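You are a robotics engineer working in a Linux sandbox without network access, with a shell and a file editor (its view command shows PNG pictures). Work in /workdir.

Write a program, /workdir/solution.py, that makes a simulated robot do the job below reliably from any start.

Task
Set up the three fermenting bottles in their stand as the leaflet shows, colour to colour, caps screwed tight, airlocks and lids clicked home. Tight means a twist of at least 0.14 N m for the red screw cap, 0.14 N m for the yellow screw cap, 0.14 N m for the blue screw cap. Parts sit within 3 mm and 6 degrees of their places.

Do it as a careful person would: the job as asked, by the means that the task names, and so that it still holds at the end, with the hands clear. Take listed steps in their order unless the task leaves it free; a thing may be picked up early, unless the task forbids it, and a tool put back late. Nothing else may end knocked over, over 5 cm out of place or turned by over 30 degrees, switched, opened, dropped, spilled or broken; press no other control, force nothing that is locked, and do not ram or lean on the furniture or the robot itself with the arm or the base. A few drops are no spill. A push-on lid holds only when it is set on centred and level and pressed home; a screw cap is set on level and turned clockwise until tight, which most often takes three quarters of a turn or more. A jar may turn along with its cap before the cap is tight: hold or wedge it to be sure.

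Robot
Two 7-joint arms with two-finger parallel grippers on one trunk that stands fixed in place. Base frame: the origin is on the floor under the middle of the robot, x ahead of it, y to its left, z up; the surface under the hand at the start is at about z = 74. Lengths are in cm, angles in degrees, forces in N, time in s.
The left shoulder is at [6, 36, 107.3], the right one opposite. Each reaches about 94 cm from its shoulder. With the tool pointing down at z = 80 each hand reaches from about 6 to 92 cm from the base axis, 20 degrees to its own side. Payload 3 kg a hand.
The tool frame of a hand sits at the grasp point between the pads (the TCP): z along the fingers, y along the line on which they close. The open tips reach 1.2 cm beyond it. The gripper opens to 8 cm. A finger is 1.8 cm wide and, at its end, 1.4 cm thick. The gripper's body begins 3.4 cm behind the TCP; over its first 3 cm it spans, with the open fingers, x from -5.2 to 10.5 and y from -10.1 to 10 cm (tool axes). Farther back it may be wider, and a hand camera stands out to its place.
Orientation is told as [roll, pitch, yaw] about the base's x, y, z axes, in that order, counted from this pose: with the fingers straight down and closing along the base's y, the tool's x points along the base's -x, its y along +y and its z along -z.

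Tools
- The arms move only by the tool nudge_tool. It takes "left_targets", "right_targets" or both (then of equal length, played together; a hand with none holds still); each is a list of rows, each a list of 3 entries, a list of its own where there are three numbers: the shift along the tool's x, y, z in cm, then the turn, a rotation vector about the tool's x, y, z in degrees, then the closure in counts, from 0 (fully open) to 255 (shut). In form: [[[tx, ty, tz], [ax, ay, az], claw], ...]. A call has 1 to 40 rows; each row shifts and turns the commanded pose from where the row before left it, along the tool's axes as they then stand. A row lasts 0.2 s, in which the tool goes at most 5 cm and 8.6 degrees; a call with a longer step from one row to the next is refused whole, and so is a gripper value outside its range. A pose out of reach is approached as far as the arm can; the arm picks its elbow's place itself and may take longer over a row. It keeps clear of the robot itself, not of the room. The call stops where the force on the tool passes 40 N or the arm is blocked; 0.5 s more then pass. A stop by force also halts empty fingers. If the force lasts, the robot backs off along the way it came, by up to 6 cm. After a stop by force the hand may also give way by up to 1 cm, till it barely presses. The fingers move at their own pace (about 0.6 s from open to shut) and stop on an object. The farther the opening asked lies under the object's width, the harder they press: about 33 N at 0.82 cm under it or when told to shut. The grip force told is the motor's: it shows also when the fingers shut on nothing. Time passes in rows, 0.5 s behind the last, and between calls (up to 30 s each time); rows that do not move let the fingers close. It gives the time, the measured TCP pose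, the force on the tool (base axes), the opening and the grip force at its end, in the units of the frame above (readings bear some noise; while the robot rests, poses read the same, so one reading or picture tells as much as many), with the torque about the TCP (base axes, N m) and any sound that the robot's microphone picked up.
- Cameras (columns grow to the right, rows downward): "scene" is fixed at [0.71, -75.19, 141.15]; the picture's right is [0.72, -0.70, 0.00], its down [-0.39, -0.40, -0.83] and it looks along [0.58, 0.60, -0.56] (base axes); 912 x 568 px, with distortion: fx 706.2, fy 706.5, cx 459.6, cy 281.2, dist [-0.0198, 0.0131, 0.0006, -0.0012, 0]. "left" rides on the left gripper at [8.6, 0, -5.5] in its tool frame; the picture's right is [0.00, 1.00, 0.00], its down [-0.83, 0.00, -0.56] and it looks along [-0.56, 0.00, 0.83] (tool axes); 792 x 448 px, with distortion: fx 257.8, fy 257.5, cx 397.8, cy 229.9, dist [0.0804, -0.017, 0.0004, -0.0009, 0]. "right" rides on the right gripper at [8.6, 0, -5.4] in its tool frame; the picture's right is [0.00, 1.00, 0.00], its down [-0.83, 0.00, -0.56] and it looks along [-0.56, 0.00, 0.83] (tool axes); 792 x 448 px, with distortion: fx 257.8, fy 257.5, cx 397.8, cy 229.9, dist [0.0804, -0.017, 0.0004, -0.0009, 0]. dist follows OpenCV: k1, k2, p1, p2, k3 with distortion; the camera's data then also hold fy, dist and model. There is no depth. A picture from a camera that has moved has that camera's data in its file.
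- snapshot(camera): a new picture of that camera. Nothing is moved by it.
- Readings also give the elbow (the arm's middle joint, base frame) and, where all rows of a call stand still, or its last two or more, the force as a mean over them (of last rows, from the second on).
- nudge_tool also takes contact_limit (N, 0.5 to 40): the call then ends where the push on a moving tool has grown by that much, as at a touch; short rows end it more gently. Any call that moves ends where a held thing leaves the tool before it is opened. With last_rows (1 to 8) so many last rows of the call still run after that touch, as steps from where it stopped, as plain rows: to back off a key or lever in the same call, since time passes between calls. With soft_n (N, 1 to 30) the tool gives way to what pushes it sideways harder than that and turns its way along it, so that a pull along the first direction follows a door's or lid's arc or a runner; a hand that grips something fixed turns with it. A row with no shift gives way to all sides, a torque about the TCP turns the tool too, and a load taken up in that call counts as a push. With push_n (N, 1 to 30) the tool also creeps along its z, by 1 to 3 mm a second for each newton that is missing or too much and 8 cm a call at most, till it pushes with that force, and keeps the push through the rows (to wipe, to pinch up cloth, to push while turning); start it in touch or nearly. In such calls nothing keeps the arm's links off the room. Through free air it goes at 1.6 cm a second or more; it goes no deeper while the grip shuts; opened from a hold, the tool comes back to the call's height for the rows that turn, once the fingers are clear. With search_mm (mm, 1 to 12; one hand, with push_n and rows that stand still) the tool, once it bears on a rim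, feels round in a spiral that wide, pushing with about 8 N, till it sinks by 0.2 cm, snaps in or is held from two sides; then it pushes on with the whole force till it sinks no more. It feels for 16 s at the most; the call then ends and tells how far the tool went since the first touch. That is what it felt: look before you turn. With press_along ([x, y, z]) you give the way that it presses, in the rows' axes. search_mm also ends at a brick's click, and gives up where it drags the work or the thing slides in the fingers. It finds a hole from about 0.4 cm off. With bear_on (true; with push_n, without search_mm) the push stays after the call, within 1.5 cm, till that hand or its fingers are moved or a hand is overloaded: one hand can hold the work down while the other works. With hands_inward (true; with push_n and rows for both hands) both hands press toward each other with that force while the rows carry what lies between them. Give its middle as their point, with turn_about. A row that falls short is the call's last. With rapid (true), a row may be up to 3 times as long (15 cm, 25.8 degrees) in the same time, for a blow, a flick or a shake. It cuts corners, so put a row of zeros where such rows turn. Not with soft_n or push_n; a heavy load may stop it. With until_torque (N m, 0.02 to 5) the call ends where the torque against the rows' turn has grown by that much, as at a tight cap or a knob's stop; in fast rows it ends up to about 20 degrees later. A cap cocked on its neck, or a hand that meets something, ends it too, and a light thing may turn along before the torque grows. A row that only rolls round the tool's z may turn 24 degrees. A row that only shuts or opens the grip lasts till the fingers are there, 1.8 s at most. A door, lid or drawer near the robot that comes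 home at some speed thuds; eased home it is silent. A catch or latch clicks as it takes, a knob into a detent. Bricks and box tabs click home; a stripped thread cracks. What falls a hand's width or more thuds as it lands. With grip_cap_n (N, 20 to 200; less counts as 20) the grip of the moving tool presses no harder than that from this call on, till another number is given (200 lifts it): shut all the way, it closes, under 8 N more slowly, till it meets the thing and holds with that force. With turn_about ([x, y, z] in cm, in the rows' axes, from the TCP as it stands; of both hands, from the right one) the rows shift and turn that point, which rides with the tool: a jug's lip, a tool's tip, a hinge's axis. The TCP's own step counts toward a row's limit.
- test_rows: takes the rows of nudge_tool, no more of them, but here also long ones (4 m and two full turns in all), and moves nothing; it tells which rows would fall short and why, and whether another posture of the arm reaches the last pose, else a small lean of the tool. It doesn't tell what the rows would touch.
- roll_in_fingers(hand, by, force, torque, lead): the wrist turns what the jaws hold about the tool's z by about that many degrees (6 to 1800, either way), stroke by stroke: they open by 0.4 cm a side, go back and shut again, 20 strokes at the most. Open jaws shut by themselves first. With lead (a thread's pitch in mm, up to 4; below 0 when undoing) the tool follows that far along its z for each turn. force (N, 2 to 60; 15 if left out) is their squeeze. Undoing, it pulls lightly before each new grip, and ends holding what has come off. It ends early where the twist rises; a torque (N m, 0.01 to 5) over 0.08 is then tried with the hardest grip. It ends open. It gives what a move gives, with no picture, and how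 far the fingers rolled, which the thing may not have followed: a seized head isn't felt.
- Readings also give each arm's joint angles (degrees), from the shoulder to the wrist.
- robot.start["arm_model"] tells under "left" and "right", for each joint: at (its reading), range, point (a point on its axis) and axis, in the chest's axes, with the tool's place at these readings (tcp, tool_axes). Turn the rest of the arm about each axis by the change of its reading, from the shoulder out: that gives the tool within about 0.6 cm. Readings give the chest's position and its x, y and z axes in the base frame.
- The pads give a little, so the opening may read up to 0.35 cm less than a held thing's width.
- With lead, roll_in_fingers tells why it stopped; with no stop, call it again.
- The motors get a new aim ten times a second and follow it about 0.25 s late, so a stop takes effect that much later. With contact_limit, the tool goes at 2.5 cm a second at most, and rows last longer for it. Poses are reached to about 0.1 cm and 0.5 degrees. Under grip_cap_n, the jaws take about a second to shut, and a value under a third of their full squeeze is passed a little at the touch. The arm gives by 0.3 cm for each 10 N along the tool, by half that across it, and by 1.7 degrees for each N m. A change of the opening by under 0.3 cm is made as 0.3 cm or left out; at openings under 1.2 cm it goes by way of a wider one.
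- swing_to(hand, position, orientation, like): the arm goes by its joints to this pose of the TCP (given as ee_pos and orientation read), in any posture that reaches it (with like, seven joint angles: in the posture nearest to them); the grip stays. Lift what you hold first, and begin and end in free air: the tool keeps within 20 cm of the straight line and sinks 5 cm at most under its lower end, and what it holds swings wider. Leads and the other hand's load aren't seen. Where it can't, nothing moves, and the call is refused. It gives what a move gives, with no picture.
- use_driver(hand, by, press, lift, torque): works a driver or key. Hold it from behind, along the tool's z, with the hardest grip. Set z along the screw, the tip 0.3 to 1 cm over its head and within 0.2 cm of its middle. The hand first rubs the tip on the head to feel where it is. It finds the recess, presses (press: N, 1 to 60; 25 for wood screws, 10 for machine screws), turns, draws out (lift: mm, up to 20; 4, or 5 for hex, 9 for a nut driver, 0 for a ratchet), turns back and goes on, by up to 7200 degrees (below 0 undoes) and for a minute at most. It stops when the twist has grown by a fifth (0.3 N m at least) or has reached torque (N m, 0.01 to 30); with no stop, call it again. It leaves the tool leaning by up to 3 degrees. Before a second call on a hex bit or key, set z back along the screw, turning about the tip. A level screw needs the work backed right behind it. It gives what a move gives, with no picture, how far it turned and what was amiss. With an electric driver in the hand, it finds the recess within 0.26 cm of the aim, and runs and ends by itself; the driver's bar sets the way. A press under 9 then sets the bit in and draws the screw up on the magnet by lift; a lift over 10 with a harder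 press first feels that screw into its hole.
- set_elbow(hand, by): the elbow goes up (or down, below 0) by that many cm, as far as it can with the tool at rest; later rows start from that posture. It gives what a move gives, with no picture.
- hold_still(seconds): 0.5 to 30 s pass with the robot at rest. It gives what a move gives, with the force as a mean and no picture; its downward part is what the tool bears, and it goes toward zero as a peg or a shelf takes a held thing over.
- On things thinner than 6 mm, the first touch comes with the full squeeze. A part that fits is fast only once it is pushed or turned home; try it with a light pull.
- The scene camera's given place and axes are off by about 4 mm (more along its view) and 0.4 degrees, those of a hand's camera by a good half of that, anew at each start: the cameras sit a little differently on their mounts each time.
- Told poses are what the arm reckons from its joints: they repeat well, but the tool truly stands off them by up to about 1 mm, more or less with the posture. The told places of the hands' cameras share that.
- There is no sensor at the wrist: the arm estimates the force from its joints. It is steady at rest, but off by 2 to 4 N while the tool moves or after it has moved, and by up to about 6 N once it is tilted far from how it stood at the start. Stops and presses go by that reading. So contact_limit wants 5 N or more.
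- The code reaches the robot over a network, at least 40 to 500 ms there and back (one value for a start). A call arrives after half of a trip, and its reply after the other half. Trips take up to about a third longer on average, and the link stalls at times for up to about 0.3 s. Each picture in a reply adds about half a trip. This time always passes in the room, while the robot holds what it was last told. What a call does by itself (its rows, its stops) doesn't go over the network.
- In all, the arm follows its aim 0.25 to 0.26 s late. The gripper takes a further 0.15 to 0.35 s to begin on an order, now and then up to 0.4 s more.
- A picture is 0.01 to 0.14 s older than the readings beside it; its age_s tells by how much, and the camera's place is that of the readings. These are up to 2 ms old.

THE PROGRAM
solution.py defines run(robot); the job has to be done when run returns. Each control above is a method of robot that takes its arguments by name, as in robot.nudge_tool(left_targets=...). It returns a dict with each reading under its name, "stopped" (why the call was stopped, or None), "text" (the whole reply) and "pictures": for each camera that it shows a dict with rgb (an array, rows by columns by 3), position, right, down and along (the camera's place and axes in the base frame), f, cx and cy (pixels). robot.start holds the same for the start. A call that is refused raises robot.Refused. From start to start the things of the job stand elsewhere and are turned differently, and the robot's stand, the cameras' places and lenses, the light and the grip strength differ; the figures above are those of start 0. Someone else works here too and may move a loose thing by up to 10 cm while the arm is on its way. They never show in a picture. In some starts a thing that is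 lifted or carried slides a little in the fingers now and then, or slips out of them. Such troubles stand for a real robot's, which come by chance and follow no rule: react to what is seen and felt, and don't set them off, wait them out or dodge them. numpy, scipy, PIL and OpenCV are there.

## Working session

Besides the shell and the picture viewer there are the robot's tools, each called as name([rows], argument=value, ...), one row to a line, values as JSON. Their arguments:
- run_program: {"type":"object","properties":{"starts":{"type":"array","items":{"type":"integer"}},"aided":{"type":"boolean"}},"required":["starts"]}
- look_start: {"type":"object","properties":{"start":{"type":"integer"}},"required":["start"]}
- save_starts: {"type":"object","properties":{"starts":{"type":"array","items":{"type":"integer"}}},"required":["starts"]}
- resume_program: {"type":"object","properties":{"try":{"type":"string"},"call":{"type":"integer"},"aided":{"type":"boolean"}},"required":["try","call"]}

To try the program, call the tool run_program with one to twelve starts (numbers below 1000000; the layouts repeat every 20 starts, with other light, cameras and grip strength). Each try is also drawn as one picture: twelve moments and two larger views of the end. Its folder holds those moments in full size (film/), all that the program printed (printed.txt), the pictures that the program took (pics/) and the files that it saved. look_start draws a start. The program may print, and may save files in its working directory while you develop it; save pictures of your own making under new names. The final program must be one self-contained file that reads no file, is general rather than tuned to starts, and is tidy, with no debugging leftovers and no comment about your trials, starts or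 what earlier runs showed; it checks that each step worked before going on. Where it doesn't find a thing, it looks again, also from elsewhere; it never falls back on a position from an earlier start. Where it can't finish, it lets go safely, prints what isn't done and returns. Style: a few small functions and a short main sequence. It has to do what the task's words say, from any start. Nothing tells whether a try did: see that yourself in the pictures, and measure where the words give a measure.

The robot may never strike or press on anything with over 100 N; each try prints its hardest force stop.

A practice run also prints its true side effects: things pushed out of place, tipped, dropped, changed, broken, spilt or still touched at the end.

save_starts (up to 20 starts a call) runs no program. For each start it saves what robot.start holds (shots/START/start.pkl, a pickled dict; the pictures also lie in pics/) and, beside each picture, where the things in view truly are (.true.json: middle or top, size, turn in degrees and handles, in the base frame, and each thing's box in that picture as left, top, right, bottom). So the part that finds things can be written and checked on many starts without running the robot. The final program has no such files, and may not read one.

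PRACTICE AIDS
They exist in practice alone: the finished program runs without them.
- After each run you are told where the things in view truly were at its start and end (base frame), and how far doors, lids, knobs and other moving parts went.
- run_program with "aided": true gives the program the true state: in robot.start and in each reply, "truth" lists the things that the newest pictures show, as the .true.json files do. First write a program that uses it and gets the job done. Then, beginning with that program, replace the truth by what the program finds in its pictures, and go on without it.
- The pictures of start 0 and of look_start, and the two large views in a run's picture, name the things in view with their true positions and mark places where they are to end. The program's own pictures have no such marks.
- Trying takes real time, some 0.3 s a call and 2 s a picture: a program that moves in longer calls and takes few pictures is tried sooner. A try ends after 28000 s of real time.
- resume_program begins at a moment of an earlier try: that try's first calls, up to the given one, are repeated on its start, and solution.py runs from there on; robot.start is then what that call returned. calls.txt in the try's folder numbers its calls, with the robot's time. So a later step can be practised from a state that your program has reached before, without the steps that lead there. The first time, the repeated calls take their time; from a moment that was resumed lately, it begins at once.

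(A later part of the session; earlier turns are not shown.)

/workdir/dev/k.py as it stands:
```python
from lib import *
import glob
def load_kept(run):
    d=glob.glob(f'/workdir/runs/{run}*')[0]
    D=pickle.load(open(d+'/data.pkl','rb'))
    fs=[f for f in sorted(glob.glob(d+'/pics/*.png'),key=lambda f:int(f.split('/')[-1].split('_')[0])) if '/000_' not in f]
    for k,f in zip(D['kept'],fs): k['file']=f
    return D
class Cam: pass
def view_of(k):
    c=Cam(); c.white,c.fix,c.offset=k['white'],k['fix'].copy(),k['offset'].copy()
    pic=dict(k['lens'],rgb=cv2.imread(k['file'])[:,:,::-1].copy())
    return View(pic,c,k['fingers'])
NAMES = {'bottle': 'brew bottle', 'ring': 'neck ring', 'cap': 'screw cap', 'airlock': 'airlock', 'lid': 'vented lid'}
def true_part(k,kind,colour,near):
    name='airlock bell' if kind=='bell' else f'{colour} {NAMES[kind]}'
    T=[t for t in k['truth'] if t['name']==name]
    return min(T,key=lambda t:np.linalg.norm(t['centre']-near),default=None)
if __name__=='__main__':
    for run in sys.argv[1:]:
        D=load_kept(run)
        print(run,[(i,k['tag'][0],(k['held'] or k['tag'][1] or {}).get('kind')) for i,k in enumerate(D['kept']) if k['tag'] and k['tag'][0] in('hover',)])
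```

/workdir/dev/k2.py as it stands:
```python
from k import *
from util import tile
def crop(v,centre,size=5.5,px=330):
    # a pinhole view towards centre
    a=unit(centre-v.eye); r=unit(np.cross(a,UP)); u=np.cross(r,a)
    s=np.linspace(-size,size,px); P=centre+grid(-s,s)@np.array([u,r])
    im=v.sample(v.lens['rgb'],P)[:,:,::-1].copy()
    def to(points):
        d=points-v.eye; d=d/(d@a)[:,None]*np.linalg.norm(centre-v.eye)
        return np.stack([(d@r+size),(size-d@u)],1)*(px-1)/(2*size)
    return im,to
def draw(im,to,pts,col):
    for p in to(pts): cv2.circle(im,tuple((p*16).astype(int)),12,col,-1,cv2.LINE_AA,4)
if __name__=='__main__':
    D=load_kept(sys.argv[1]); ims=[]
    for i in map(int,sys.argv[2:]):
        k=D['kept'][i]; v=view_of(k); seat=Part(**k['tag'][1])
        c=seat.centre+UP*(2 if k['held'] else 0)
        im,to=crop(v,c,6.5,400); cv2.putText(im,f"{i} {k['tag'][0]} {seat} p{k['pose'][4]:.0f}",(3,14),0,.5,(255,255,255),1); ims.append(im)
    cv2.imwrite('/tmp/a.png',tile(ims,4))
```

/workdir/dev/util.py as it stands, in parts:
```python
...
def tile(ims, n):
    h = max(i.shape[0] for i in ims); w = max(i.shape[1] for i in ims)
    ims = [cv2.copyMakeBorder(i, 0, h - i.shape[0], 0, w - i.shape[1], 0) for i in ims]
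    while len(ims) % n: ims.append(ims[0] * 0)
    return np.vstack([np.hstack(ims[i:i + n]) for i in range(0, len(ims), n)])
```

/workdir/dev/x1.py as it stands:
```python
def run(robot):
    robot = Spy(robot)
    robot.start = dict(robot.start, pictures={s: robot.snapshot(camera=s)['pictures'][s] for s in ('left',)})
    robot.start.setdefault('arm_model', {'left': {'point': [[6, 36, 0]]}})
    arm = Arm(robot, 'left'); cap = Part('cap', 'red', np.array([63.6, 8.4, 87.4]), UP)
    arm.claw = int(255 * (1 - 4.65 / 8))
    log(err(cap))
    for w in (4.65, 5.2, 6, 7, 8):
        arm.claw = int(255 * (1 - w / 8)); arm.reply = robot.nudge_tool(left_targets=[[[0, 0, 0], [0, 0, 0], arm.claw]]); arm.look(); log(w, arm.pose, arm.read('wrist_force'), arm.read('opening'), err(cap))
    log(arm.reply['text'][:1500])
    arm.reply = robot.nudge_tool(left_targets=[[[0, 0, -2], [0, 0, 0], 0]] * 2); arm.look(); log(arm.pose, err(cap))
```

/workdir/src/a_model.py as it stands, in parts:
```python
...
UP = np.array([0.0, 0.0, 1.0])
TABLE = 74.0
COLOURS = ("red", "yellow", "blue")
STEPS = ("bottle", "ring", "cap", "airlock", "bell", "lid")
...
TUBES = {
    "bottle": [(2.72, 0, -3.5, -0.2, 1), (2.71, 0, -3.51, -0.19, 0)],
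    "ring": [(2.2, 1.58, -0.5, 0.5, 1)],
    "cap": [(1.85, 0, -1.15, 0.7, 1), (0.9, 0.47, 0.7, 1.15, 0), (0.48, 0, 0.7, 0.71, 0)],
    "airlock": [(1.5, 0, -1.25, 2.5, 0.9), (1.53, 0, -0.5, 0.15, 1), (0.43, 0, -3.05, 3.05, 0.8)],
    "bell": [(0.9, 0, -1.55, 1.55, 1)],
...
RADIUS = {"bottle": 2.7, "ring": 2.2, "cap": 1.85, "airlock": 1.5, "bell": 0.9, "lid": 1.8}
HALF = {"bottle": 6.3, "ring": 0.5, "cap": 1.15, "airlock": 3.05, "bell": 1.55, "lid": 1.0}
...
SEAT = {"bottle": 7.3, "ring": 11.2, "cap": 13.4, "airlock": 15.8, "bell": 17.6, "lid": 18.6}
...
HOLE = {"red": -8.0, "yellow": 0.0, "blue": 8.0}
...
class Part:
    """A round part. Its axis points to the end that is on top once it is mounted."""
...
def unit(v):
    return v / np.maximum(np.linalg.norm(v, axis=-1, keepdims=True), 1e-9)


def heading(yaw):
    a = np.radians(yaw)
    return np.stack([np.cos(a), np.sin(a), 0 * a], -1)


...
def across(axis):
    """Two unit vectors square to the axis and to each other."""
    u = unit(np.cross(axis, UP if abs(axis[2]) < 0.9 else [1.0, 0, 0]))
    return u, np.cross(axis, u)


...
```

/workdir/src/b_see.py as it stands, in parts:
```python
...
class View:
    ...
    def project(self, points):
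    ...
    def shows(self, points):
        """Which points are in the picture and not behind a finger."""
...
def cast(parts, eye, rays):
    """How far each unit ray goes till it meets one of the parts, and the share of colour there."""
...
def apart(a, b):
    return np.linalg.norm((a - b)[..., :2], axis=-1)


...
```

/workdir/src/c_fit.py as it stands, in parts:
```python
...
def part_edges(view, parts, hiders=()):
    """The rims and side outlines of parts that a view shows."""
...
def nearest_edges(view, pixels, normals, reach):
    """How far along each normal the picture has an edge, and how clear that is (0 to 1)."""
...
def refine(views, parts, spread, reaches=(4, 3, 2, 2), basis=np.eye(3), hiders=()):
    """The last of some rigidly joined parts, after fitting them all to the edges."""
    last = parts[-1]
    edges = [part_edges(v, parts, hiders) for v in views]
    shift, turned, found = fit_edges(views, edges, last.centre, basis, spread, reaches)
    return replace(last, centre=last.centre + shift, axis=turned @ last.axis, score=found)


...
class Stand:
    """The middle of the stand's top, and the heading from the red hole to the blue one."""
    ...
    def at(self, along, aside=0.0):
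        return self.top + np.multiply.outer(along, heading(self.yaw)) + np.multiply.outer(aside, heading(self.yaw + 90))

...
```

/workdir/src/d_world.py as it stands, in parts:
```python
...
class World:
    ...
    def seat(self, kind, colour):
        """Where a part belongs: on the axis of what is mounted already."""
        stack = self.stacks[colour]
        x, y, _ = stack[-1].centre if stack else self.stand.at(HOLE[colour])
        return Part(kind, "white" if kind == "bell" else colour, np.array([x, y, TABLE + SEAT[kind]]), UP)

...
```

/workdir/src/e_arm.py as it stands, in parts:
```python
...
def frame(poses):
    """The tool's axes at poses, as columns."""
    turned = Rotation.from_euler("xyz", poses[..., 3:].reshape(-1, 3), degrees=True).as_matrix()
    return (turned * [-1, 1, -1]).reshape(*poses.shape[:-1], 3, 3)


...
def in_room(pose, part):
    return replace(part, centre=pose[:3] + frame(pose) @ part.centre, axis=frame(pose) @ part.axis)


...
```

View /tmp/a.png

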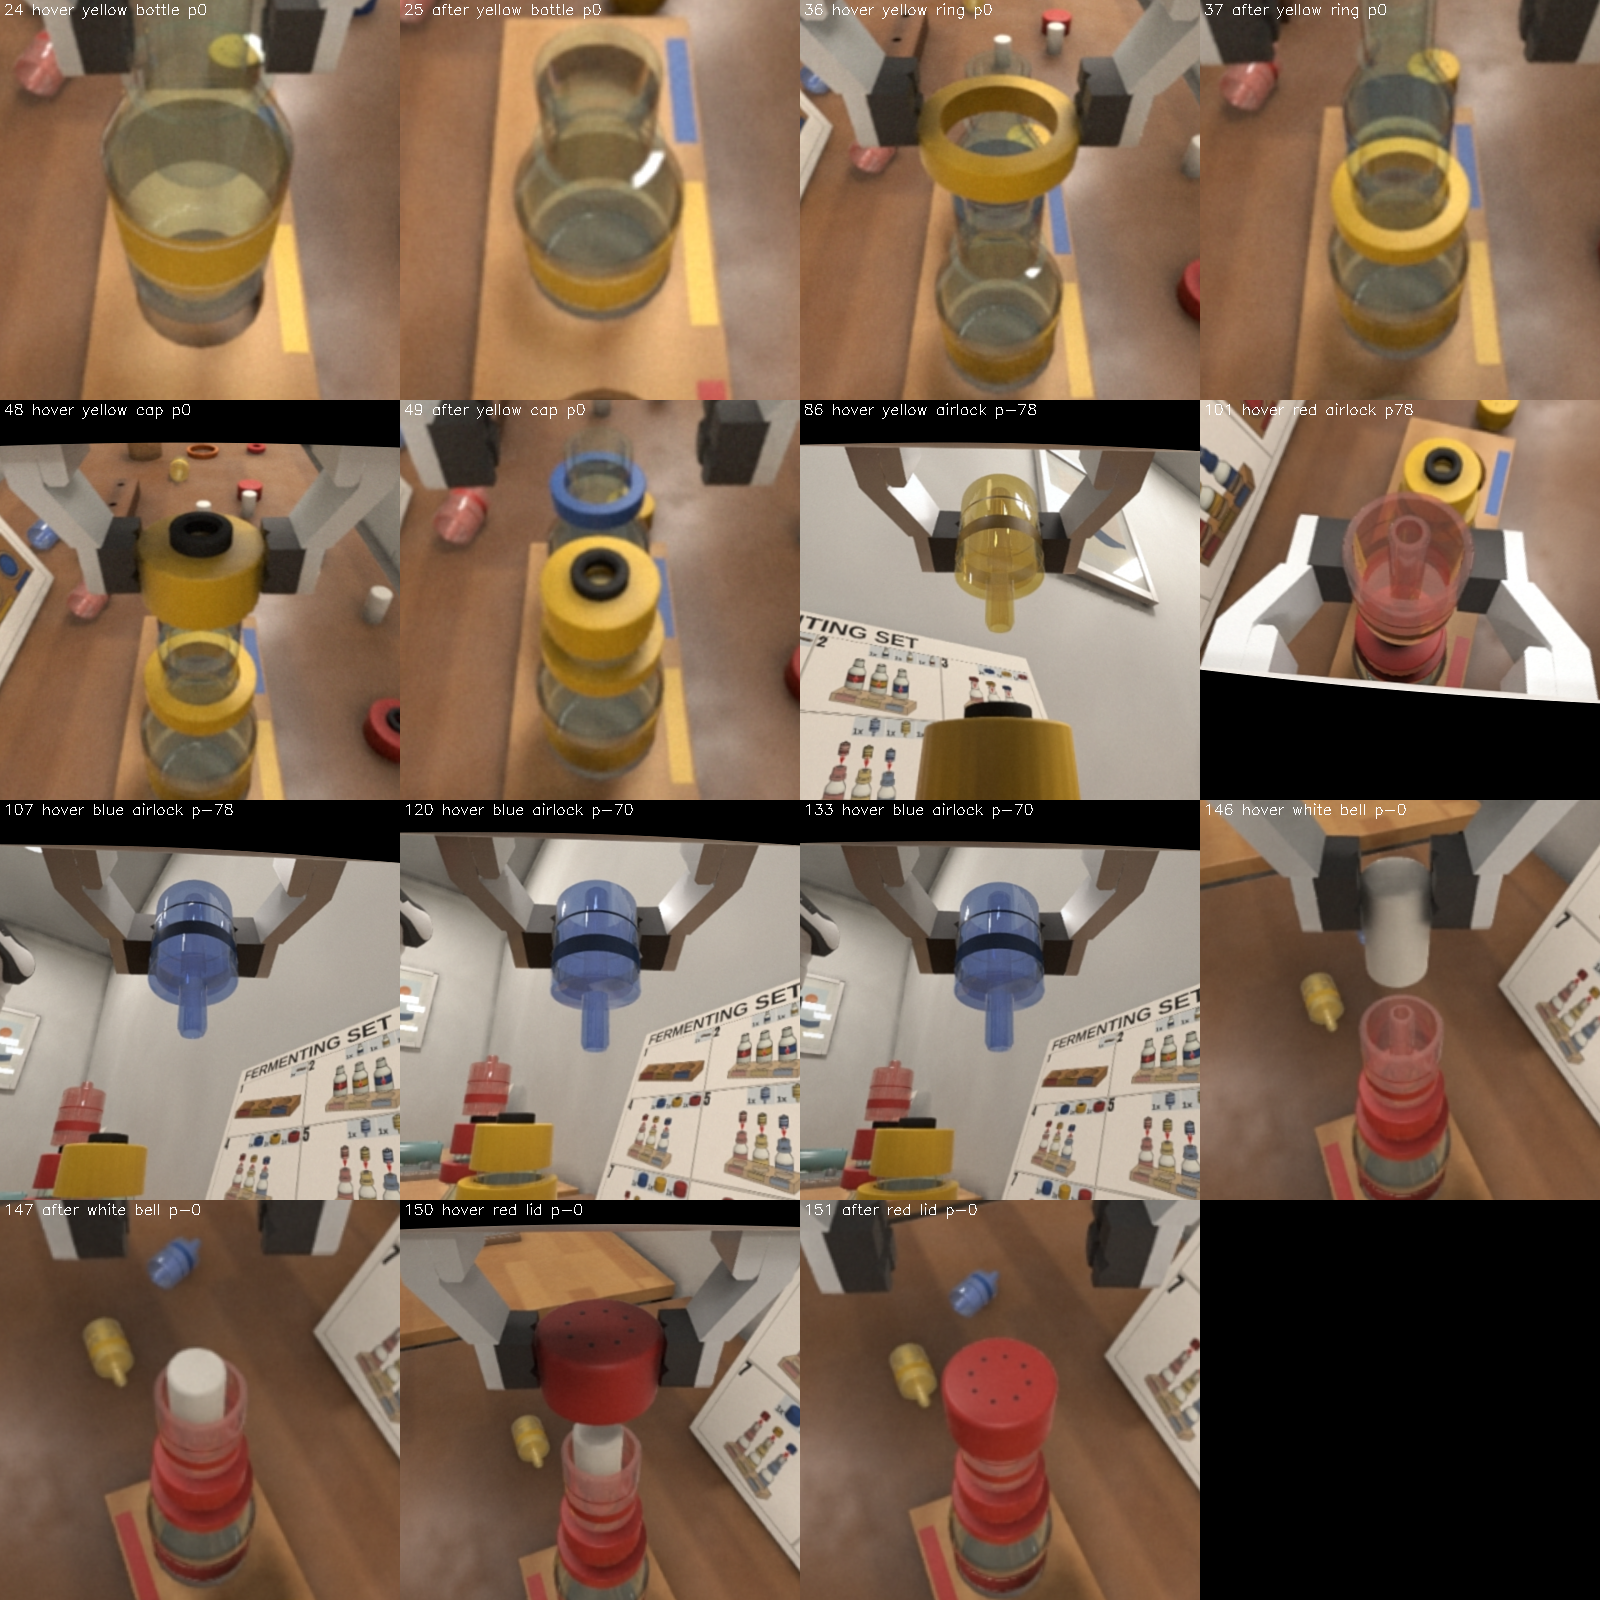

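```bash
cd /workdir/dev && cat > k3.py <<'EOF'
from k2 import *
np.set_printoptions(precision=2,suppress=True,linewidth=200)
def stack_of(seat,colour,upto):
    return [Part(kk,'white' if kk=='bell' else colour,np.array([*seat.centre[:2],TABLE+SEAT[kk]]),UP) for kk in STEPS[:upto]]
def colour_of(D,seat):
    st=Stand(*D['world']['stand']); return min(COLOURS,key=lambda c:apart(st.at(HOLE[c]),seat.centre))
ims=[]; want=sys.argv[1].split(',')
for run in ('015_start47','015_start58','015_start40'):
    D=load_kept(run)
    for i,k in enumerate(D['kept']):
        if k['tag'] and k['tag'][0]=='hover' and k['held']['kind'] in want:
            v=view_of(k); seat=Part(**k['tag'][1]); c=colour_of(D,seat); held=in_room(k['pose'],Part(**k['held']))
            stack=stack_of(seat,c,STEPS.index(seat.kind))
            fine=refine([v],[held],[.25,.05,.25,1,6,1],(8,6,4,3,2,2),frame(k['pose']).T,stack)
            t=true_part(k,held.kind,c,held.centre)
            im,to=crop(v,seat.centre+UP*2.2,5,500)
            draw(im,to,part_edges(v,[fine],stack)[0],(0,255,0))
            s=f"{run[-2:]} {i} {held} p{k['pose'][4]:.0f} sc {fine.score:.2f} moved {(fine.centre-held.centre)@frame(k['pose'])} tilt {np.degrees(np.arccos(fine.axis[2])):.1f}"
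            if t: s+=f" | true tilt {t['tilt']} err before {t['centre']-held.centre} after {t['centre']-fine.centre}"
            if stack:
                top=refine([v],stack,[.3,.3,.02,.01,.01,.01],(8,6,4,3,2,2),hiders=[fine]); t2=true_part(k,top.kind,c,top.centre)
                draw(im,to,part_edges(v,[replace(p,centre=p.centre+top.centre-stack[-1].centre) for p in stack],[fine])[0],(255,0,255))
                s+=f" || top sc {top.score:.2f}"
                if t2: s+=f" before {t2['centre']-stack[-1].centre} after {t2['centre']-top.centre}"
            print(s); cv2.putText(im,f"{run[-2:]} {i}",(3,14),0,.5,(255,255,255),1); ims.append(im)
cv2.imwrite('/tmp/a.png',tile(ims[:12],4))
EOF
python k3.py airlock
```

```text
47 86 yellow airlock p-78 sc 0.77 moved [-0.21  0.01 -0.02] tilt 2.9 | true tilt 0 err before [-0.05 -0.03  0.12] after [-0.08 -0.03 -0.08] || top sc 0.41 before [ 0.25 -0.07  0.  ] after [0.08 0.02 0.02]
47 101 red airlock p78 sc 0.79 moved [-0.18  0.07  0.11] tilt 1.5 | true tilt 1 err before [ 0.05 -0.06  0.03] after [0.1  0.02 0.23] || top sc 0.69 before [ 0.14 -0.07  0.  ] after [ 0.1  -0.03 -0.  ]
47 107 blue airlock p-78 sc 0.71 moved [-0.1   0.08  0.04] tilt 2.9 || top sc 0.23 before [-14.74 -46.37 -10.8 ] after [-14.64 -46.14 -10.8 ]
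47 120 blue airlock p-70 sc 0.43 moved [0.05 0.04 0.13] tilt 12.9 || top sc 0.30 before [-14.74 -46.37 -10.8 ] after [-14.88 -46.42 -10.79]
47 133 blue airlock p-70 sc 0.75 moved [0.01 0.09 0.35] tilt 2.6 || top sc 0.25 before [-14.74 -46.37 -10.8 ] after [-14.7  -46.37 -10.8 ]
58 105 red airlock p78 sc 0.82 moved [-0.18 -0.05  0.13] tilt 1.7 | true tilt 0 err before [-0.01  0.11  0.  ] after [-0.11  0.13  0.21] || top sc 0.83 before [0.08 0.11 0.  ] after [-0.08  0.03  0.  ]
58 109 blue airlock p-78 sc 0.78 moved [-0.06  0.    0.14] tilt 2.3 || top sc 0.30
58 122 blue airlock p-78 sc 0.77 moved [-0.07 -0.    0.12] tilt 2.3 || top sc 0.33
58 135 blue airlock p-78 sc 0.75 moved [-0.03  0.03  0.18] tilt 2.2 || top sc 0.26
40 98 red airlock p-78 sc 0.69 moved [0.03 0.04 0.23] tilt 2.3 | true tilt 0 err before [-0.12  0.06 -0.43] after [-0.24  0.25 -0.36] || top sc 0.25 before [10.29 -4.54 -7.8 ] after [10.14 -4.38 -7.82]
40 111 red airlock p-78 sc 0.68 moved [0.13 0.06 0.11] tilt 2.9 | true tilt 1 err before [-0.09  0.19 -0.43] after [-0.17  0.24 -0.28] || top sc 0.35 before [10.29 -4.54 -7.8 ] after [10.25 -4.51 -7.8 ]
40 124 blue airlock p-70 sc 0.71 moved [-0.17 -0.04  0.09] tilt 2.7 || top sc 0.63
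```

View /tmp/a.png

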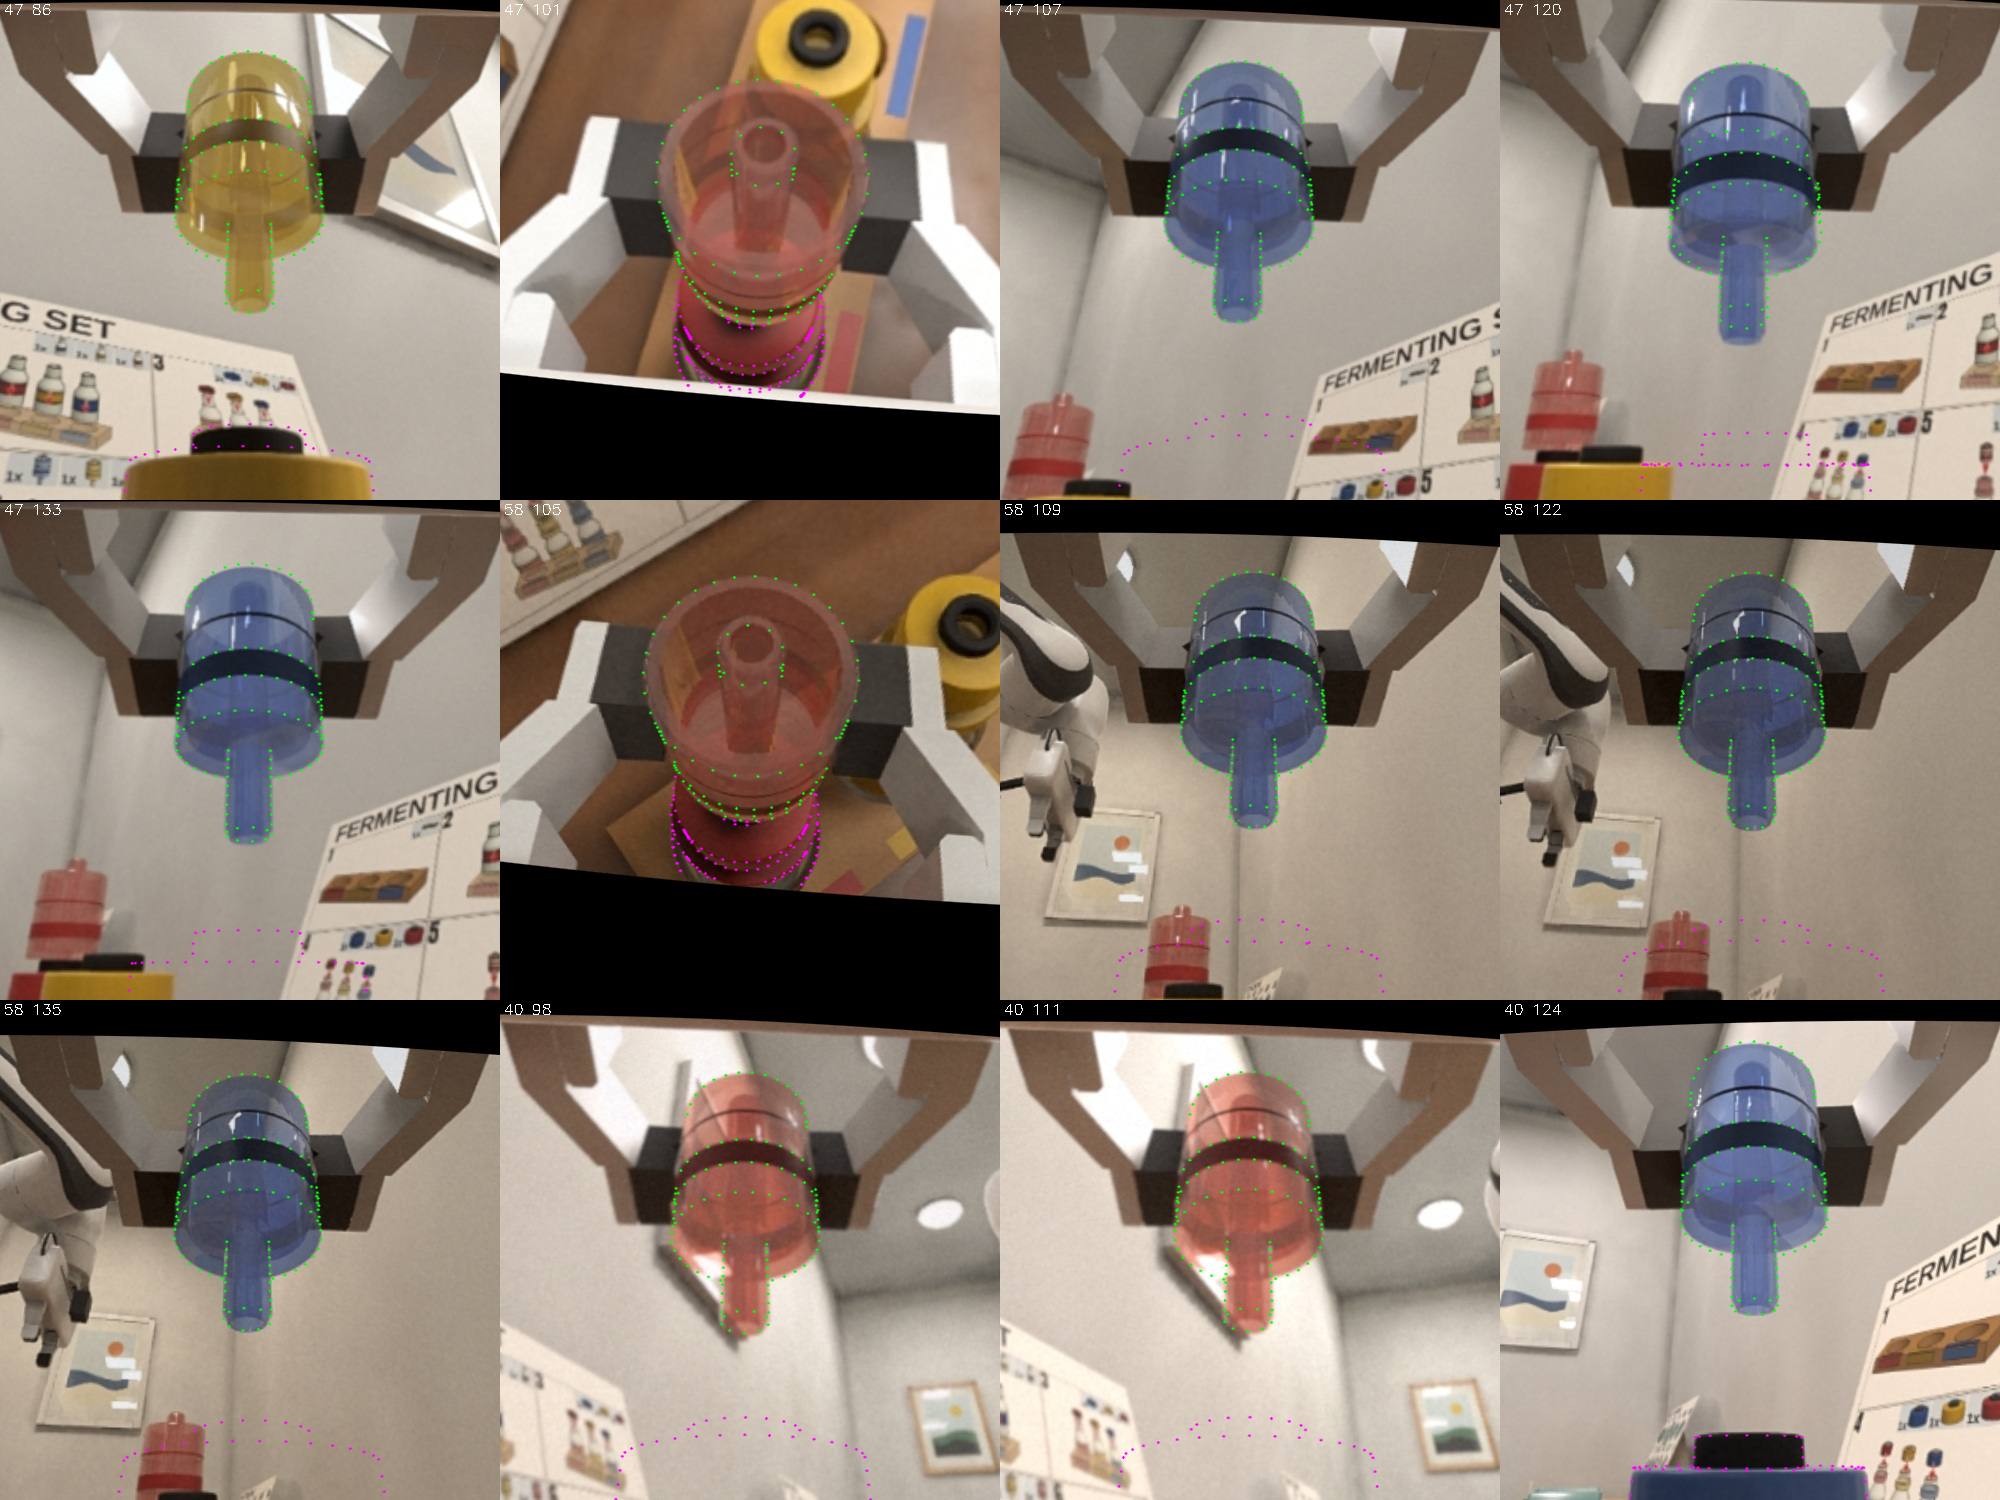

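```bash
cd /workdir && for r in 015_start47 015_start58; do echo == $r; grep -E "^TURN|^TIGHTEN" runs/$r/log.txt | awk '{$1="";print}' | cut -c1-130 | head -52; done
```

```text
== 015_start47
 yellow left 300.0 [ 56.95 -15.93 87.8 0. 0. 60. ]
 yellow 45 z 87.64 F [-2.2 2.3 7.5] tz 0.12 166.0 13.0 [57.0, -16.0, 87.8] 0
 yellow 90 z 87.6 F [-0.1 1.8 9.3] tz 0.11 165.0 330.0 [57.1, -16.0, 87.7] 0
 yellow 135 z 87.57 F [-1.7 1.1 9.1] tz 0.03 165.0 285.0 [57.1, -16.0, 87.7] 0
 yellow 180 z 87.53 F [-0.8 0.5 10.3] tz 0.0 164.0 241.0 [57.1, -16.0, 87.7] 0
 yellow 225 z 87.5 F [ 0.7 -0.8 9.7] tz -0.02 164.0 196.0 [57.1, -16.0, 87.6] 0
 yellow 270 z 87.46 F [-1.1 1.2 10.4] tz 0.0 164.0 151.0 [57.1, -16.1, 87.6] 0
 yellow 315 z 87.41 F [-0.2 0. 8.9] tz -0.01 162.0 108.0 [57.0, -16.0, 87.5] 0
 yellow 360 z 87.37 F [-0.8 -1.1 8.9] tz -0.03 162.0 63.0 [57.0, -16.0, 87.5] 0
 yellow 405 z 87.35 F [-2.5 -0.3 8.6] tz -0.06 162.0 18.0 [57.0, -16.0, 87.5] 0
 yellow 450 z 87.29 F [-3.7 3.3 22.3] tz 0.12 162.0 333.0 [57.1, -16.1, 87.4] 0
 yellow 495 z 87.25 F [-2.8 2.7 21.5] tz 0.04 161.0 289.0 [57.1, -16.1, 87.4] 0
 yellow 540 z 87.2 F [-3. 2.2 21.4] tz 0.12 160.0 245.0 [57.1, -16.1, 87.4] 0
 yellow 585 z 87.0 F [-0.6 -1.3 20.3] tz 0.14 123.0 237.0 [57.1, -16.1, 87.4] 0
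 yellow 630 z 87.0 F [-0.4 0.1 21.6] tz 0.05 79.0 236.0 [57.1, -16.1, 87.3] 0
 yellow 675 z 87.0 F [-0.3 -0.9 22.3] tz 0.24 33.0 237.0 [57.2, -16.0, 87.3] 0
 yellow 720 z 87.0 F [-4. 1.8 22.7] tz 0.23 -11.0 236.0 [57.2, -16.0, 87.4] 0
 yellow 765 z 87.0 F [-3.4 2.7 22. ] tz 0.34 -56.0 236.0 [57.2, -16.0, 87.4] 0
 yellow 810 z 87.0 F [-3.4 4.9 21.2] tz 0.28 -101.0 237.0 [57.2, -16.0, 87.4] 1
 yellow 855 z 86.39 F [ 1.6 2. 17.6] tz 0.2 -103.0 237.0 [57.1, -16.0, 87.4] 0
 yellow 900 z 86.38 F [ 0.3 0.4 21.1] tz 0.06 -104.0 237.0 [57.1, -16.0, 87.4] 0
 yellow 945 z 86.37 F [-2.9 1.1 22.3] tz 0.03 -104.0 237.0 [57.1, -16.1, 87.4] 0
 yellow 990 z 86.37 F [-2.3 0.8 21.6] tz -0.02 -105.0 237.0 [57.1, -16.0, 87.4] 0
 yellow 1035 z 86.39 F [-1.9 -0.4 20.8] tz -0.01 -105.0 237.0 [57.1, -16.0, 87.4] 0
 yellow 1080 z 86.39 F [-3.2 1.2 21.2] tz -0.02 -106.0 237.0 [57.1, -16.0, 87.4] 0
 red left 300.0 [56.96 -7.93 87.8 0. 0. 60. ]
 red 45 z 87.65 F [-2.2 1.9 8.5] tz 0.0 113.0 213.0 [57.1, -8.0, 87.8] 0
 red 90 z 87.6 F [-0.6 0.2 10.9] tz 0.01 112.0 169.0 [57.1, -8.0, 87.7] 0
 red 135 z 87.59 F [-1.4 -0.5 9.8] tz 0.06 112.0 124.0 [57.1, -8.0, 87.7] 0
 red 180 z 87.55 F [-0.3 0.2 9.7] tz 0.03 112.0 79.0 [57.1, -8.0, 87.7] 0
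 red 225 z 87.49 F [-0.1 0.9 11.2] tz 0.0 112.0 34.0 [57.1, -8.0, 87.6] 0
 red 270 z 87.46 F [-1.3 1.2 9.5] tz -0.03 111.0 350.0 [57.1, -8.0, 87.6] 0
 red 315 z 87.51 F [-2.1 0.9 10.5] tz -0.02 109.0 307.0 [57.1, -8.0, 87.5] 0
 red 360 z 87.47 F [-0.3 0.1 10.1] tz 0.02 109.0 263.0 [57.1, -8.0, 87.5] 0
 red 405 z 87.41 F [ 0.4 -0.7 9.4] tz 0.0 109.0 218.0 [57.1, -8.0, 87.5] 0
 red 450 z 87.37 F [-4. 3.8 23.5] tz 0.06 109.0 173.0 [57.1, -8.0, 87.4] 0
 red 495 z 87.33 F [-2.2 1.4 20.8] tz -0.03 108.0 129.0 [57.1, -8.0, 87.4] 0
 red 540 z 87.19 F [-3. 1.6 20.5] tz 0.19 108.0 87.0 [57.2, -8.0, 87.4] 0
 red 585 z 87.26 F [-4. 3.4 23.3] tz 0.23 75.0 76.0 [57.2, -8.0, 87.4] 0
 red 630 z 87.25 F [-3.5 1.4 22.8] tz 0.25 30.0 76.0 [57.2, -8.0, 87.3] 0
 red 675 z 87.25 F [-1.1 1.1 19.9] tz 0.27 -15.0 76.0 [57.2, -8.0, 87.4] 0
 red 720 z 87.25 F [-3.1 2.1 22.4] tz 0.34 -60.0 76.0 [57.2, -8.0, 87.4] 0
 red 765 z 87.24 F [-2.4 1.9 21.8] tz 0.48 -105.0 76.0 [57.2, -8.0, 87.4] 0
 red 810 z 87.23 F [-1.5 2. 21.4] tz 0.42 -150.0 76.0 [57.2, -8.0, 87.3] 0
 red 855 z 87.19 F [-3.6 2.4 22.7] tz 0.39 165.0 76.0 [57.2, -8.0, 87.4] 0
 red 900 z 87.19 F [-3.6 3. 21.8] tz 0.45 120.0 76.0 [57.2, -8.0, 87.4] 0
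 red 945 z 87.18 F [-3.5 2.6 20.2] tz 0.46 75.0 76.0 [57.2, -8.0, 87.4] 0
 red 990 z 87.17 F [ 0.3 -2.1 21. ] tz 0.27 30.0 76.0 [57.2, -8.1, 87.4] 0
 red 1035 z 87.17 F [-1.8 -0.2 22.6] tz 0.21 -15.0 76.0 [57.2, -8.1, 87.3] 0
 red 1080 z 87.15 F [-0.5 0.3 20.8] tz 0.27 -60.0 76.0 [57.1, -8.1, 87.3] 0
 blue right 300.0 [ 56.94 -23.93 87.8 0. 0. 210. ]
 blue 45 z 87.65 F [-1.9 0.3 8.7] tz 0.0
== 015_start58
 yellow right 310.0 [ 55.7 5.39 87.8 0. 0. 240. ]
 yellow 45 z 87.63 F [-1.4 -2.3 11.1] tz 0.08 -98.0 37.0 [55.6, 5.5, 87.8] 0
 yellow 90 z 87.6 F [-2.3 -3.5 9.8] tz 0.02 -101.0 355.0 [55.6, 5.6, 87.8] 0
 yellow 135 z 87.57 F [-1.9 -2.3 9.4] tz 0.05 -101.0 311.0 [55.6, 5.6, 87.7] 0
 yellow 180 z 87.54 F [-2.9 -1.7 8.4] tz -0.05 -101.0 266.0 [55.7, 5.6, 87.7] 1
 yellow 225 z 87.51 F [-2.1 -2. 10.2] tz 0.01 -101.0 221.0 [55.8, 5.6, 87.7] 1
 yellow 270 z 87.47 F [-1.6 -1.3 10.1] tz -0.01 -101.0 175.0 [55.8, 5.5, 87.6] 1
 yellow 315 z 87.45 F [-1. 0.1 10.6] tz 0.04 -103.0 132.0 [55.7, 5.6, 87.5] 0
 yellow 360 z 87.39 F [-2.2 0.3 10. ] tz 0.11 -103.0 87.0 [55.7, 5.6, 87.5] 0
 yellow 405 z 87.35 F [-0.1 -0.1 10.4] tz 0.06 -103.0 43.0 [55.7, 5.5, 87.5] 0
 yellow 450 z 87.34 F [-2.7 -2.8 23.2] tz 0.04 -103.0 357.0 [55.8, 5.6, 87.4] 0
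 yellow 495 z 87.3 F [-2.7 -2.1 21.2] tz 0.23 -103.0 313.0 [55.8, 5.6, 87.4] 0
 yellow 540 z 87.26 F [-2.8 -3.8 23.4] tz 0.35 -103.0 268.0 [55.8, 5.6, 87.4] 0
 yellow 585 z 87.35 F [-4.1 -1.8 19.5] tz 0.24 -139.0 260.0 [55.8, 5.5, 87.4] 1
 yellow 630 z 87.34 F [-5.6 -3.1 21.4] tz 0.39 176.0 260.0 [55.8, 5.5, 87.4] 0
 yellow 675 z 87.31 F [-4.3 -1.8 20.2] tz 0.3 130.0 261.0 [55.7, 5.6, 87.4] 0
 yellow 720 z 87.33 F [-2.7 -2.4 23.2] tz 0.31 86.0 260.0 [55.7, 5.6, 87.4] 0
 yellow 765 z 87.32 F [-3.8 -2.1 21.7] tz 0.39 40.0 261.0 [55.8, 5.6, 87.3] 0
 yellow 810 z 87.3 F [-4.5 -4.3 21.8] tz 0.29 -5.0 260.0 [55.7, 5.6, 87.4] 0
 yellow 855 z 86.97 F [-4.6 -3.8 21.1] tz 0.42 -49.0 260.0 [55.8, 5.6, 87.4] 1
 yellow 900 z 86.95 F [-5.5 -3.8 23.2] tz 0.43 -94.0 260.0 [55.8, 5.6, 87.4] 0
 yellow 945 z 86.96 F [-6. -5.7 22.3] tz 0.36 -139.0 260.0 [55.8, 5.6, 87.4] 0
 yellow 990 z 86.94 F [-3. -4. 21.7] tz 0.29 175.0 260.0 [55.8, 5.6, 87.4] 0
 yellow 1035 z 86.94 F [-4. -2. 21.2] tz 0.36 130.0 261.0 [55.7, 5.6, 87.4] 0
 yellow 1080 z 86.95 F [-4.7 -3.4 22.1] tz 0.39 86.0 260.0 [55.7, 5.6, 87.4] 0
 red right 300.0 [ 55.52 13.39 87.8 0. 0. 240. ]
 red 45 z 87.7 F [-1.5 -0.1 8.8] tz 0.11 -10.0 316.0 [55.5, 13.5, 87.8] 0
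 red 90 z 87.66 F [-1.4 -0.9 10.7] tz 0.04 -11.0 272.0 [55.5, 13.5, 87.7] 0
 red 135 z 87.62 F [-0.5 0.9 9.8] tz 0.07 -11.0 227.0 [55.6, 13.5, 87.7] 0
 red 180 z 87.58 F [-2.7 1.1 10.5] tz 0.17 -11.0 182.0 [55.6, 13.5, 87.7] 0
 red 225 z 87.54 F [-0.7 -1.1 10. ] tz 0.2 -11.0 137.0 [55.6, 13.5, 87.6] 0
 red 270 z 87.5 F [ 0. -0.9 9.6] tz 0.11 -12.0 93.0 [55.6, 13.5, 87.6] 0
 red 315 z 87.4 F [-1.9 -0.3 9.4] tz 0.18 -13.0 49.0 [55.6, 13.5, 87.5] 0
 red 360 z 87.35 F [-1.5 0.5 8.2] tz 0.15 -13.0 4.0 [55.6, 13.5, 87.5] 0
 red 405 z 87.32 F [-1.6 0. 8.8] tz 0.08 -13.0 319.0 [55.6, 13.5, 87.5] 0
 red 450 z 87.25 F [-0.9 -0.8 22.1] tz 0.06 -14.0 274.0 [55.6, 13.5, 87.4] 0
 red 495 z 87.21 F [-1.7 -3.3 21.2] tz 0.08 -14.0 230.0 [55.6, 13.6, 87.4] 0
 red 540 z 87.22 F [-1.3 -3.3 22.4] tz 0.23 -15.0 186.0 [55.6, 13.6, 87.4] 0
 red 585 z 87.1 F [-4.9 -3.7 21. ] tz 0.44 -54.0 180.0 [55.6, 13.7, 87.4] 1
 red 630 z 87.06 F [-5. -2.4 23. ] tz 0.28 -100.0 181.0 [55.7, 13.6, 87.4] 0
 red 675 z 87.04 F [-3. 0.8 21.5] tz 0.24 -145.0 181.0 [55.7, 13.6, 87.4] 0
 red 720 z 87.04 F [-1.3 0.5 21.3] tz 0.17 170.0 181.0 [55.7, 13.6, 87.3] 0
 red 765 z 87.03 F [-1.1 0.1 23.6] tz 0.24 125.0 181.0 [55.6, 13.6, 87.3] 0
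 red 810 z 87.04 F [-2.9 -2.2 20.5] tz 0.29 81.0 180.0 [55.5, 13.6, 87.3] 0
 red 855 z 86.94 F [-7.5 0.6 23. ] tz 0.3 62.0 182.0 [55.6, 13.6, 87.4] 0
 red 900 z 86.93 F [-5. -1.8 22.3] tz 0.29 17.0 182.0 [55.6, 13.6, 87.4] 0
 red 945 z 86.96 F [-2.8 -0.1 22.6] tz 0.24 -28.0 182.0 [55.6, 13.6, 87.4] 0
 red 990 z 86.94 F [-0.8 0.4 19.4] tz 0.13 -73.0 182.0 [55.6, 13.6, 87.4] 0
 red 1035 z 86.95 F [-1.5 -3.8 23.2] tz 0.34 -117.0 180.0 [55.6, 13.6, 87.4] 0
 red 1080 z 86.97 F [-3.4 -3.7 20.3] tz 0.24 -163.0 181.0 [55.6, 13.6, 87.4] 0
 blue left 300.0 [55.88 -2.6 87.8 0. 0. 70. ]
 blue 45 z 87.66 F [-4.4 1.2 11. ] tz 0.15
```

```bash
cd /workdir/dev && cat > k4.py <<'EOF'
# joint fit of the tube model of one kind to all close pictures
from k2 import *
from scipy.optimize import least_squares
np.set_printoptions(precision=3,suppress=True,linewidth=200)
def stack_of(seat,colour,upto):
    return [Part(kk,'white' if kk=='bell' else colour,np.array([*seat.centre[:2],TABLE+SEAT[kk]]),UP) for kk in STEPS[:upto]]
def colour_of(D,seat):
    st=Stand(*D['world']['stand']); return min(COLOURS,key=lambda c:apart(st.at(HOLE[c]),seat.centre))
def samples(kind,runs):
    out=[]
    for run in runs:
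        D=load_kept(run)
        for i,k in enumerate(D['kept']):
            if not k['tag']: continue
            tag=k['tag'][0]
            if tag in('hover','picked') and k['held']['kind']==kind: part=in_room(k['pose'],Part(**k['held']))
            elif tag in('loose','after','cap','tight') and k['tag'][1]['kind']==kind: part=Part(**k['tag'][1])
            else: continue
            t=true_part(k,kind,part.colour,part.centre)
            if t is None or np.linalg.norm(t['centre']-part.centre)>0.8: continue
            if part.lying:
                if abs(t['tilt']-90)>2: continue
                axis=heading(-t['yaw']*1.0)
                if axis@part.axis<0.9: continue
            elif t['tilt']>1: continue
            else: axis=UP
            out.append((f'{run[-2:]} {i} {tag}',view_of(k),replace(part,centre=np.array(t['centre'],float),axis=axis)))
    return out
def points(view,part,T,count):
    P=[];Dn=[]
    tw=view.eye-part.centre; tw=tw-part.axis*(tw@part.axis); d=np.linalg.norm(tw); tw=tw/d
    u,w=across(part.axis); a=np.linspace(0,2*np.pi,count,endpoint=False)[:,None]; lab=[]
    for j,(o,inn,lo,hi) in enumerate(T):
        for h,hn in((lo,'lo'),(hi,'hi')):
            for r,rn in((o,'o'),(inn,'i')):
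                if TUBES[part.kind][j][0 if rn=='o' else 1]:
                    P.append(part.centre+h*part.axis+r*(np.cos(a)*u+np.sin(a)*w)); Dn.append(np.cos(a)*w-np.sin(a)*u); lab+=[f'{j}{hn}{rn}']*count
        lean=min(o/d,.99)
        for s in(-1,1):
            out=lean*tw+s*np.sqrt(1-lean**2)*np.cross(part.axis,tw); n=max(2,int((TUBES[part.kind][j][3]-TUBES[part.kind][j][2])/.2))
            P.append(part.centre+np.linspace(lo,hi,n+2)[1:-1,None]*part.axis+(o+.002)*out); Dn.append(np.tile(part.axis,(n,1))); lab+=[f'{j}side']*n
    return np.vstack(P),np.vstack(Dn),np.array(lab)
def tune(kind,S,reaches=(4,3,3,2,2)):
    T0=np.array([t[:4] for t in TUBES[kind]],float); x=np.zeros(T0.size+3*len(S))
    for reach in reaches:
        T=T0+x[:T0.size].reshape(T0.shape); obs=[]
        TUBES[kind]=[(a[0],a[1] if b[1] else 0,a[2],a[3],b[4]) for a,b in zip(T,TUBES[kind])]
        for n,(name,v,p) in enumerate(S):
            q=replace(p,centre=p.centre+x[T0.size+3*n:][:3]); P,Dn,lab=points(v,q,T,36); rays=P-v.eye
            ok=(cast([q],v.eye,unit(rays))[0]>np.linalg.norm(rays,axis=1)-.06)&v.shows(P)
            px=v.project(P[ok]); nr=unit(v.project(P[ok]+.02*Dn[ok])-px)[:,::-1]*[1,-1]
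            miss,clear=nearest_edges(v,px,nr,reach); obs.append((ok,px+miss[:,None]*nr,nr,clear,lab[ok]))
        def res(x,raw=False):
            T=T0+x[:T0.size].reshape(T0.shape); R=[]
            for n,((name,v,p),(ok,tg,nr,clear,lab)) in enumerate(zip(S,obs)):
                q=replace(p,centre=p.centre+x[T0.size+3*n:][:3]); r=((v.project(points(v,q,T,36)[0][ok])-tg)*nr).sum(1)
                R.append(r if raw else np.sqrt(clear*.25*np.log1p((r/.7)**2))*np.sign(r))
            return R if raw else np.concatenate(R+[x[:T0.size]/.2,x[T0.size:]/.1])
        from scipy.sparse import lil_matrix
        rows=[o[0].sum() for o in obs]; J=lil_matrix((sum(rows)+len(x),len(x))); J[:sum(rows),:T0.size]=1; c=0
        for n,r in enumerate(rows): J[c:c+r,T0.size+3*n:T0.size+3*n+3]=1; c+=r
        for j in range(len(x)): J[c+j,j]=1
        x=least_squares(res,x,jac_sparsity=J,max_nfev=8,x_scale=.1,diff_step=None).x
    T=T0+x[:T0.size].reshape(T0.shape); print(kind,len(S),'pictures'); print(T); sh=x[T0.size:].reshape(-1,3); print('shifts mean',sh.mean(0),'sd',sh.std(0))
    R=np.concatenate(res(x,True)); lab=np.concatenate([o[4] for o in obs]); cl=np.concatenate([o[3] for o in obs])
    print({l:(int((lab==l).sum()),round(float(np.mean((cl*(abs(R)<1))[lab==l])),2)) for l in sorted(set(lab))})
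    ims=[]
    for n,(name,v,p) in enumerate(S):
        q=replace(p,centre=p.centre+sh[n]); im,to=crop(v,q.centre,HALF[kind]*.7+RADIUS[kind],400); draw(im,to,part_edges(v,[q])[0],(0,255,0)); cv2.putText(im,name,(3,14),0,.5,(255,255,255),1); ims.append(im)
    cv2.imwrite(f'/tmp/{kind}.png',tile(ims[::max(1,len(ims)//12)][:12],4))
if __name__=='__main__':
    for kind in sys.argv[1:]:
        tune(kind,samples(kind,('015_start47','015_start58','015_start40'))[:30])
EOF
export OMP_NUM_THREADS=1; time python k4.py airlock & time python k4.py cap ring lid bell; wait
```

```text
airlock 11 pictures
[[ 1.463  0.    -1.122  2.364]
 [ 1.531  0.    -0.378  0.203]
 [ 0.39   0.    -2.98   3.049]]
shifts mean [0.011 0.007 0.008] sd [0.078 0.058 0.043]
{np.str_('0hio'): (276, 0.61), np.str_('0loo'): (233, 0.48), np.str_('0side'): (204, 0.49), np.str_('1hio'): (178, 0.63), np.str_('1loo'): (181, 0.72), np.str_('1side'): (39, 0.52), np.str_('2hio'): (216, 0.65), np.str_('2loo'): (202, 0.25), np.str_('2side'): (138, 0.43)}
cap 30 pictures
[[ 1.839  0.    -1.081  0.665]
 [ 0.894  0.473  0.721  1.12 ]
 [ 0.496  0.     0.702  0.703]]
shifts mean [0.025 0.014 0.   ] sd [0.064 0.072 0.038]
{np.str_('0hio'): (973, 0.86), np.str_('0loo'): (457, 0.88), np.str_('0side'): (366, 0.87), np.str_('1hii'): (1080, 0.79), np.str_('1hio'): (1080, 0.75), np.str_('1loi'): (371, 0.84), np.str_('1loo'): (510, 0.97), np.str_('1side'): (120, 0.99), np.str_('2hio'): (66, 0.73), np.str_('2loo'): (68, 0.74)}
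ring 30 pictures
[[ 2.194  1.567 -0.355  0.556]]
shifts mean [0.009 0.008 0.002] sd [0.056 0.076 0.031]
{np.str_('0hii'): (1080, 0.93), np.str_('0hio'): (984, 0.86), np.str_('0loi'): (487, 0.69), np.str_('0loo'): (450, 0.84), np.str_('0side'): (216, 0.85)}
lid 8 pictures
[[ 1.793  0.    -0.908  1.02 ]]
shifts mean [-0.021  0.032  0.004] sd [0.07  0.064 0.024]
{np.str_('0hio'): (258, 0.8), np.str_('0loo'): (125, 0.96), np.str_('0side'): (98, 0.97)}
bell 12 pictures
[[ 0.901  0.    -1.45   1.524]]
shifts mean [0.026 0.    0.002] sd [0.093 0.053 0.028]
{np.str_('0hio'): (337, 0.89), np.str_('0loo'): (204, 0.84), np.str_('0side'): (266, 0.95)}
real	0m4.523s
user	0m4.256s
sys	0m0.213s

real	0m19.372s
user	0m22.939s
sys	0m0.837s
```

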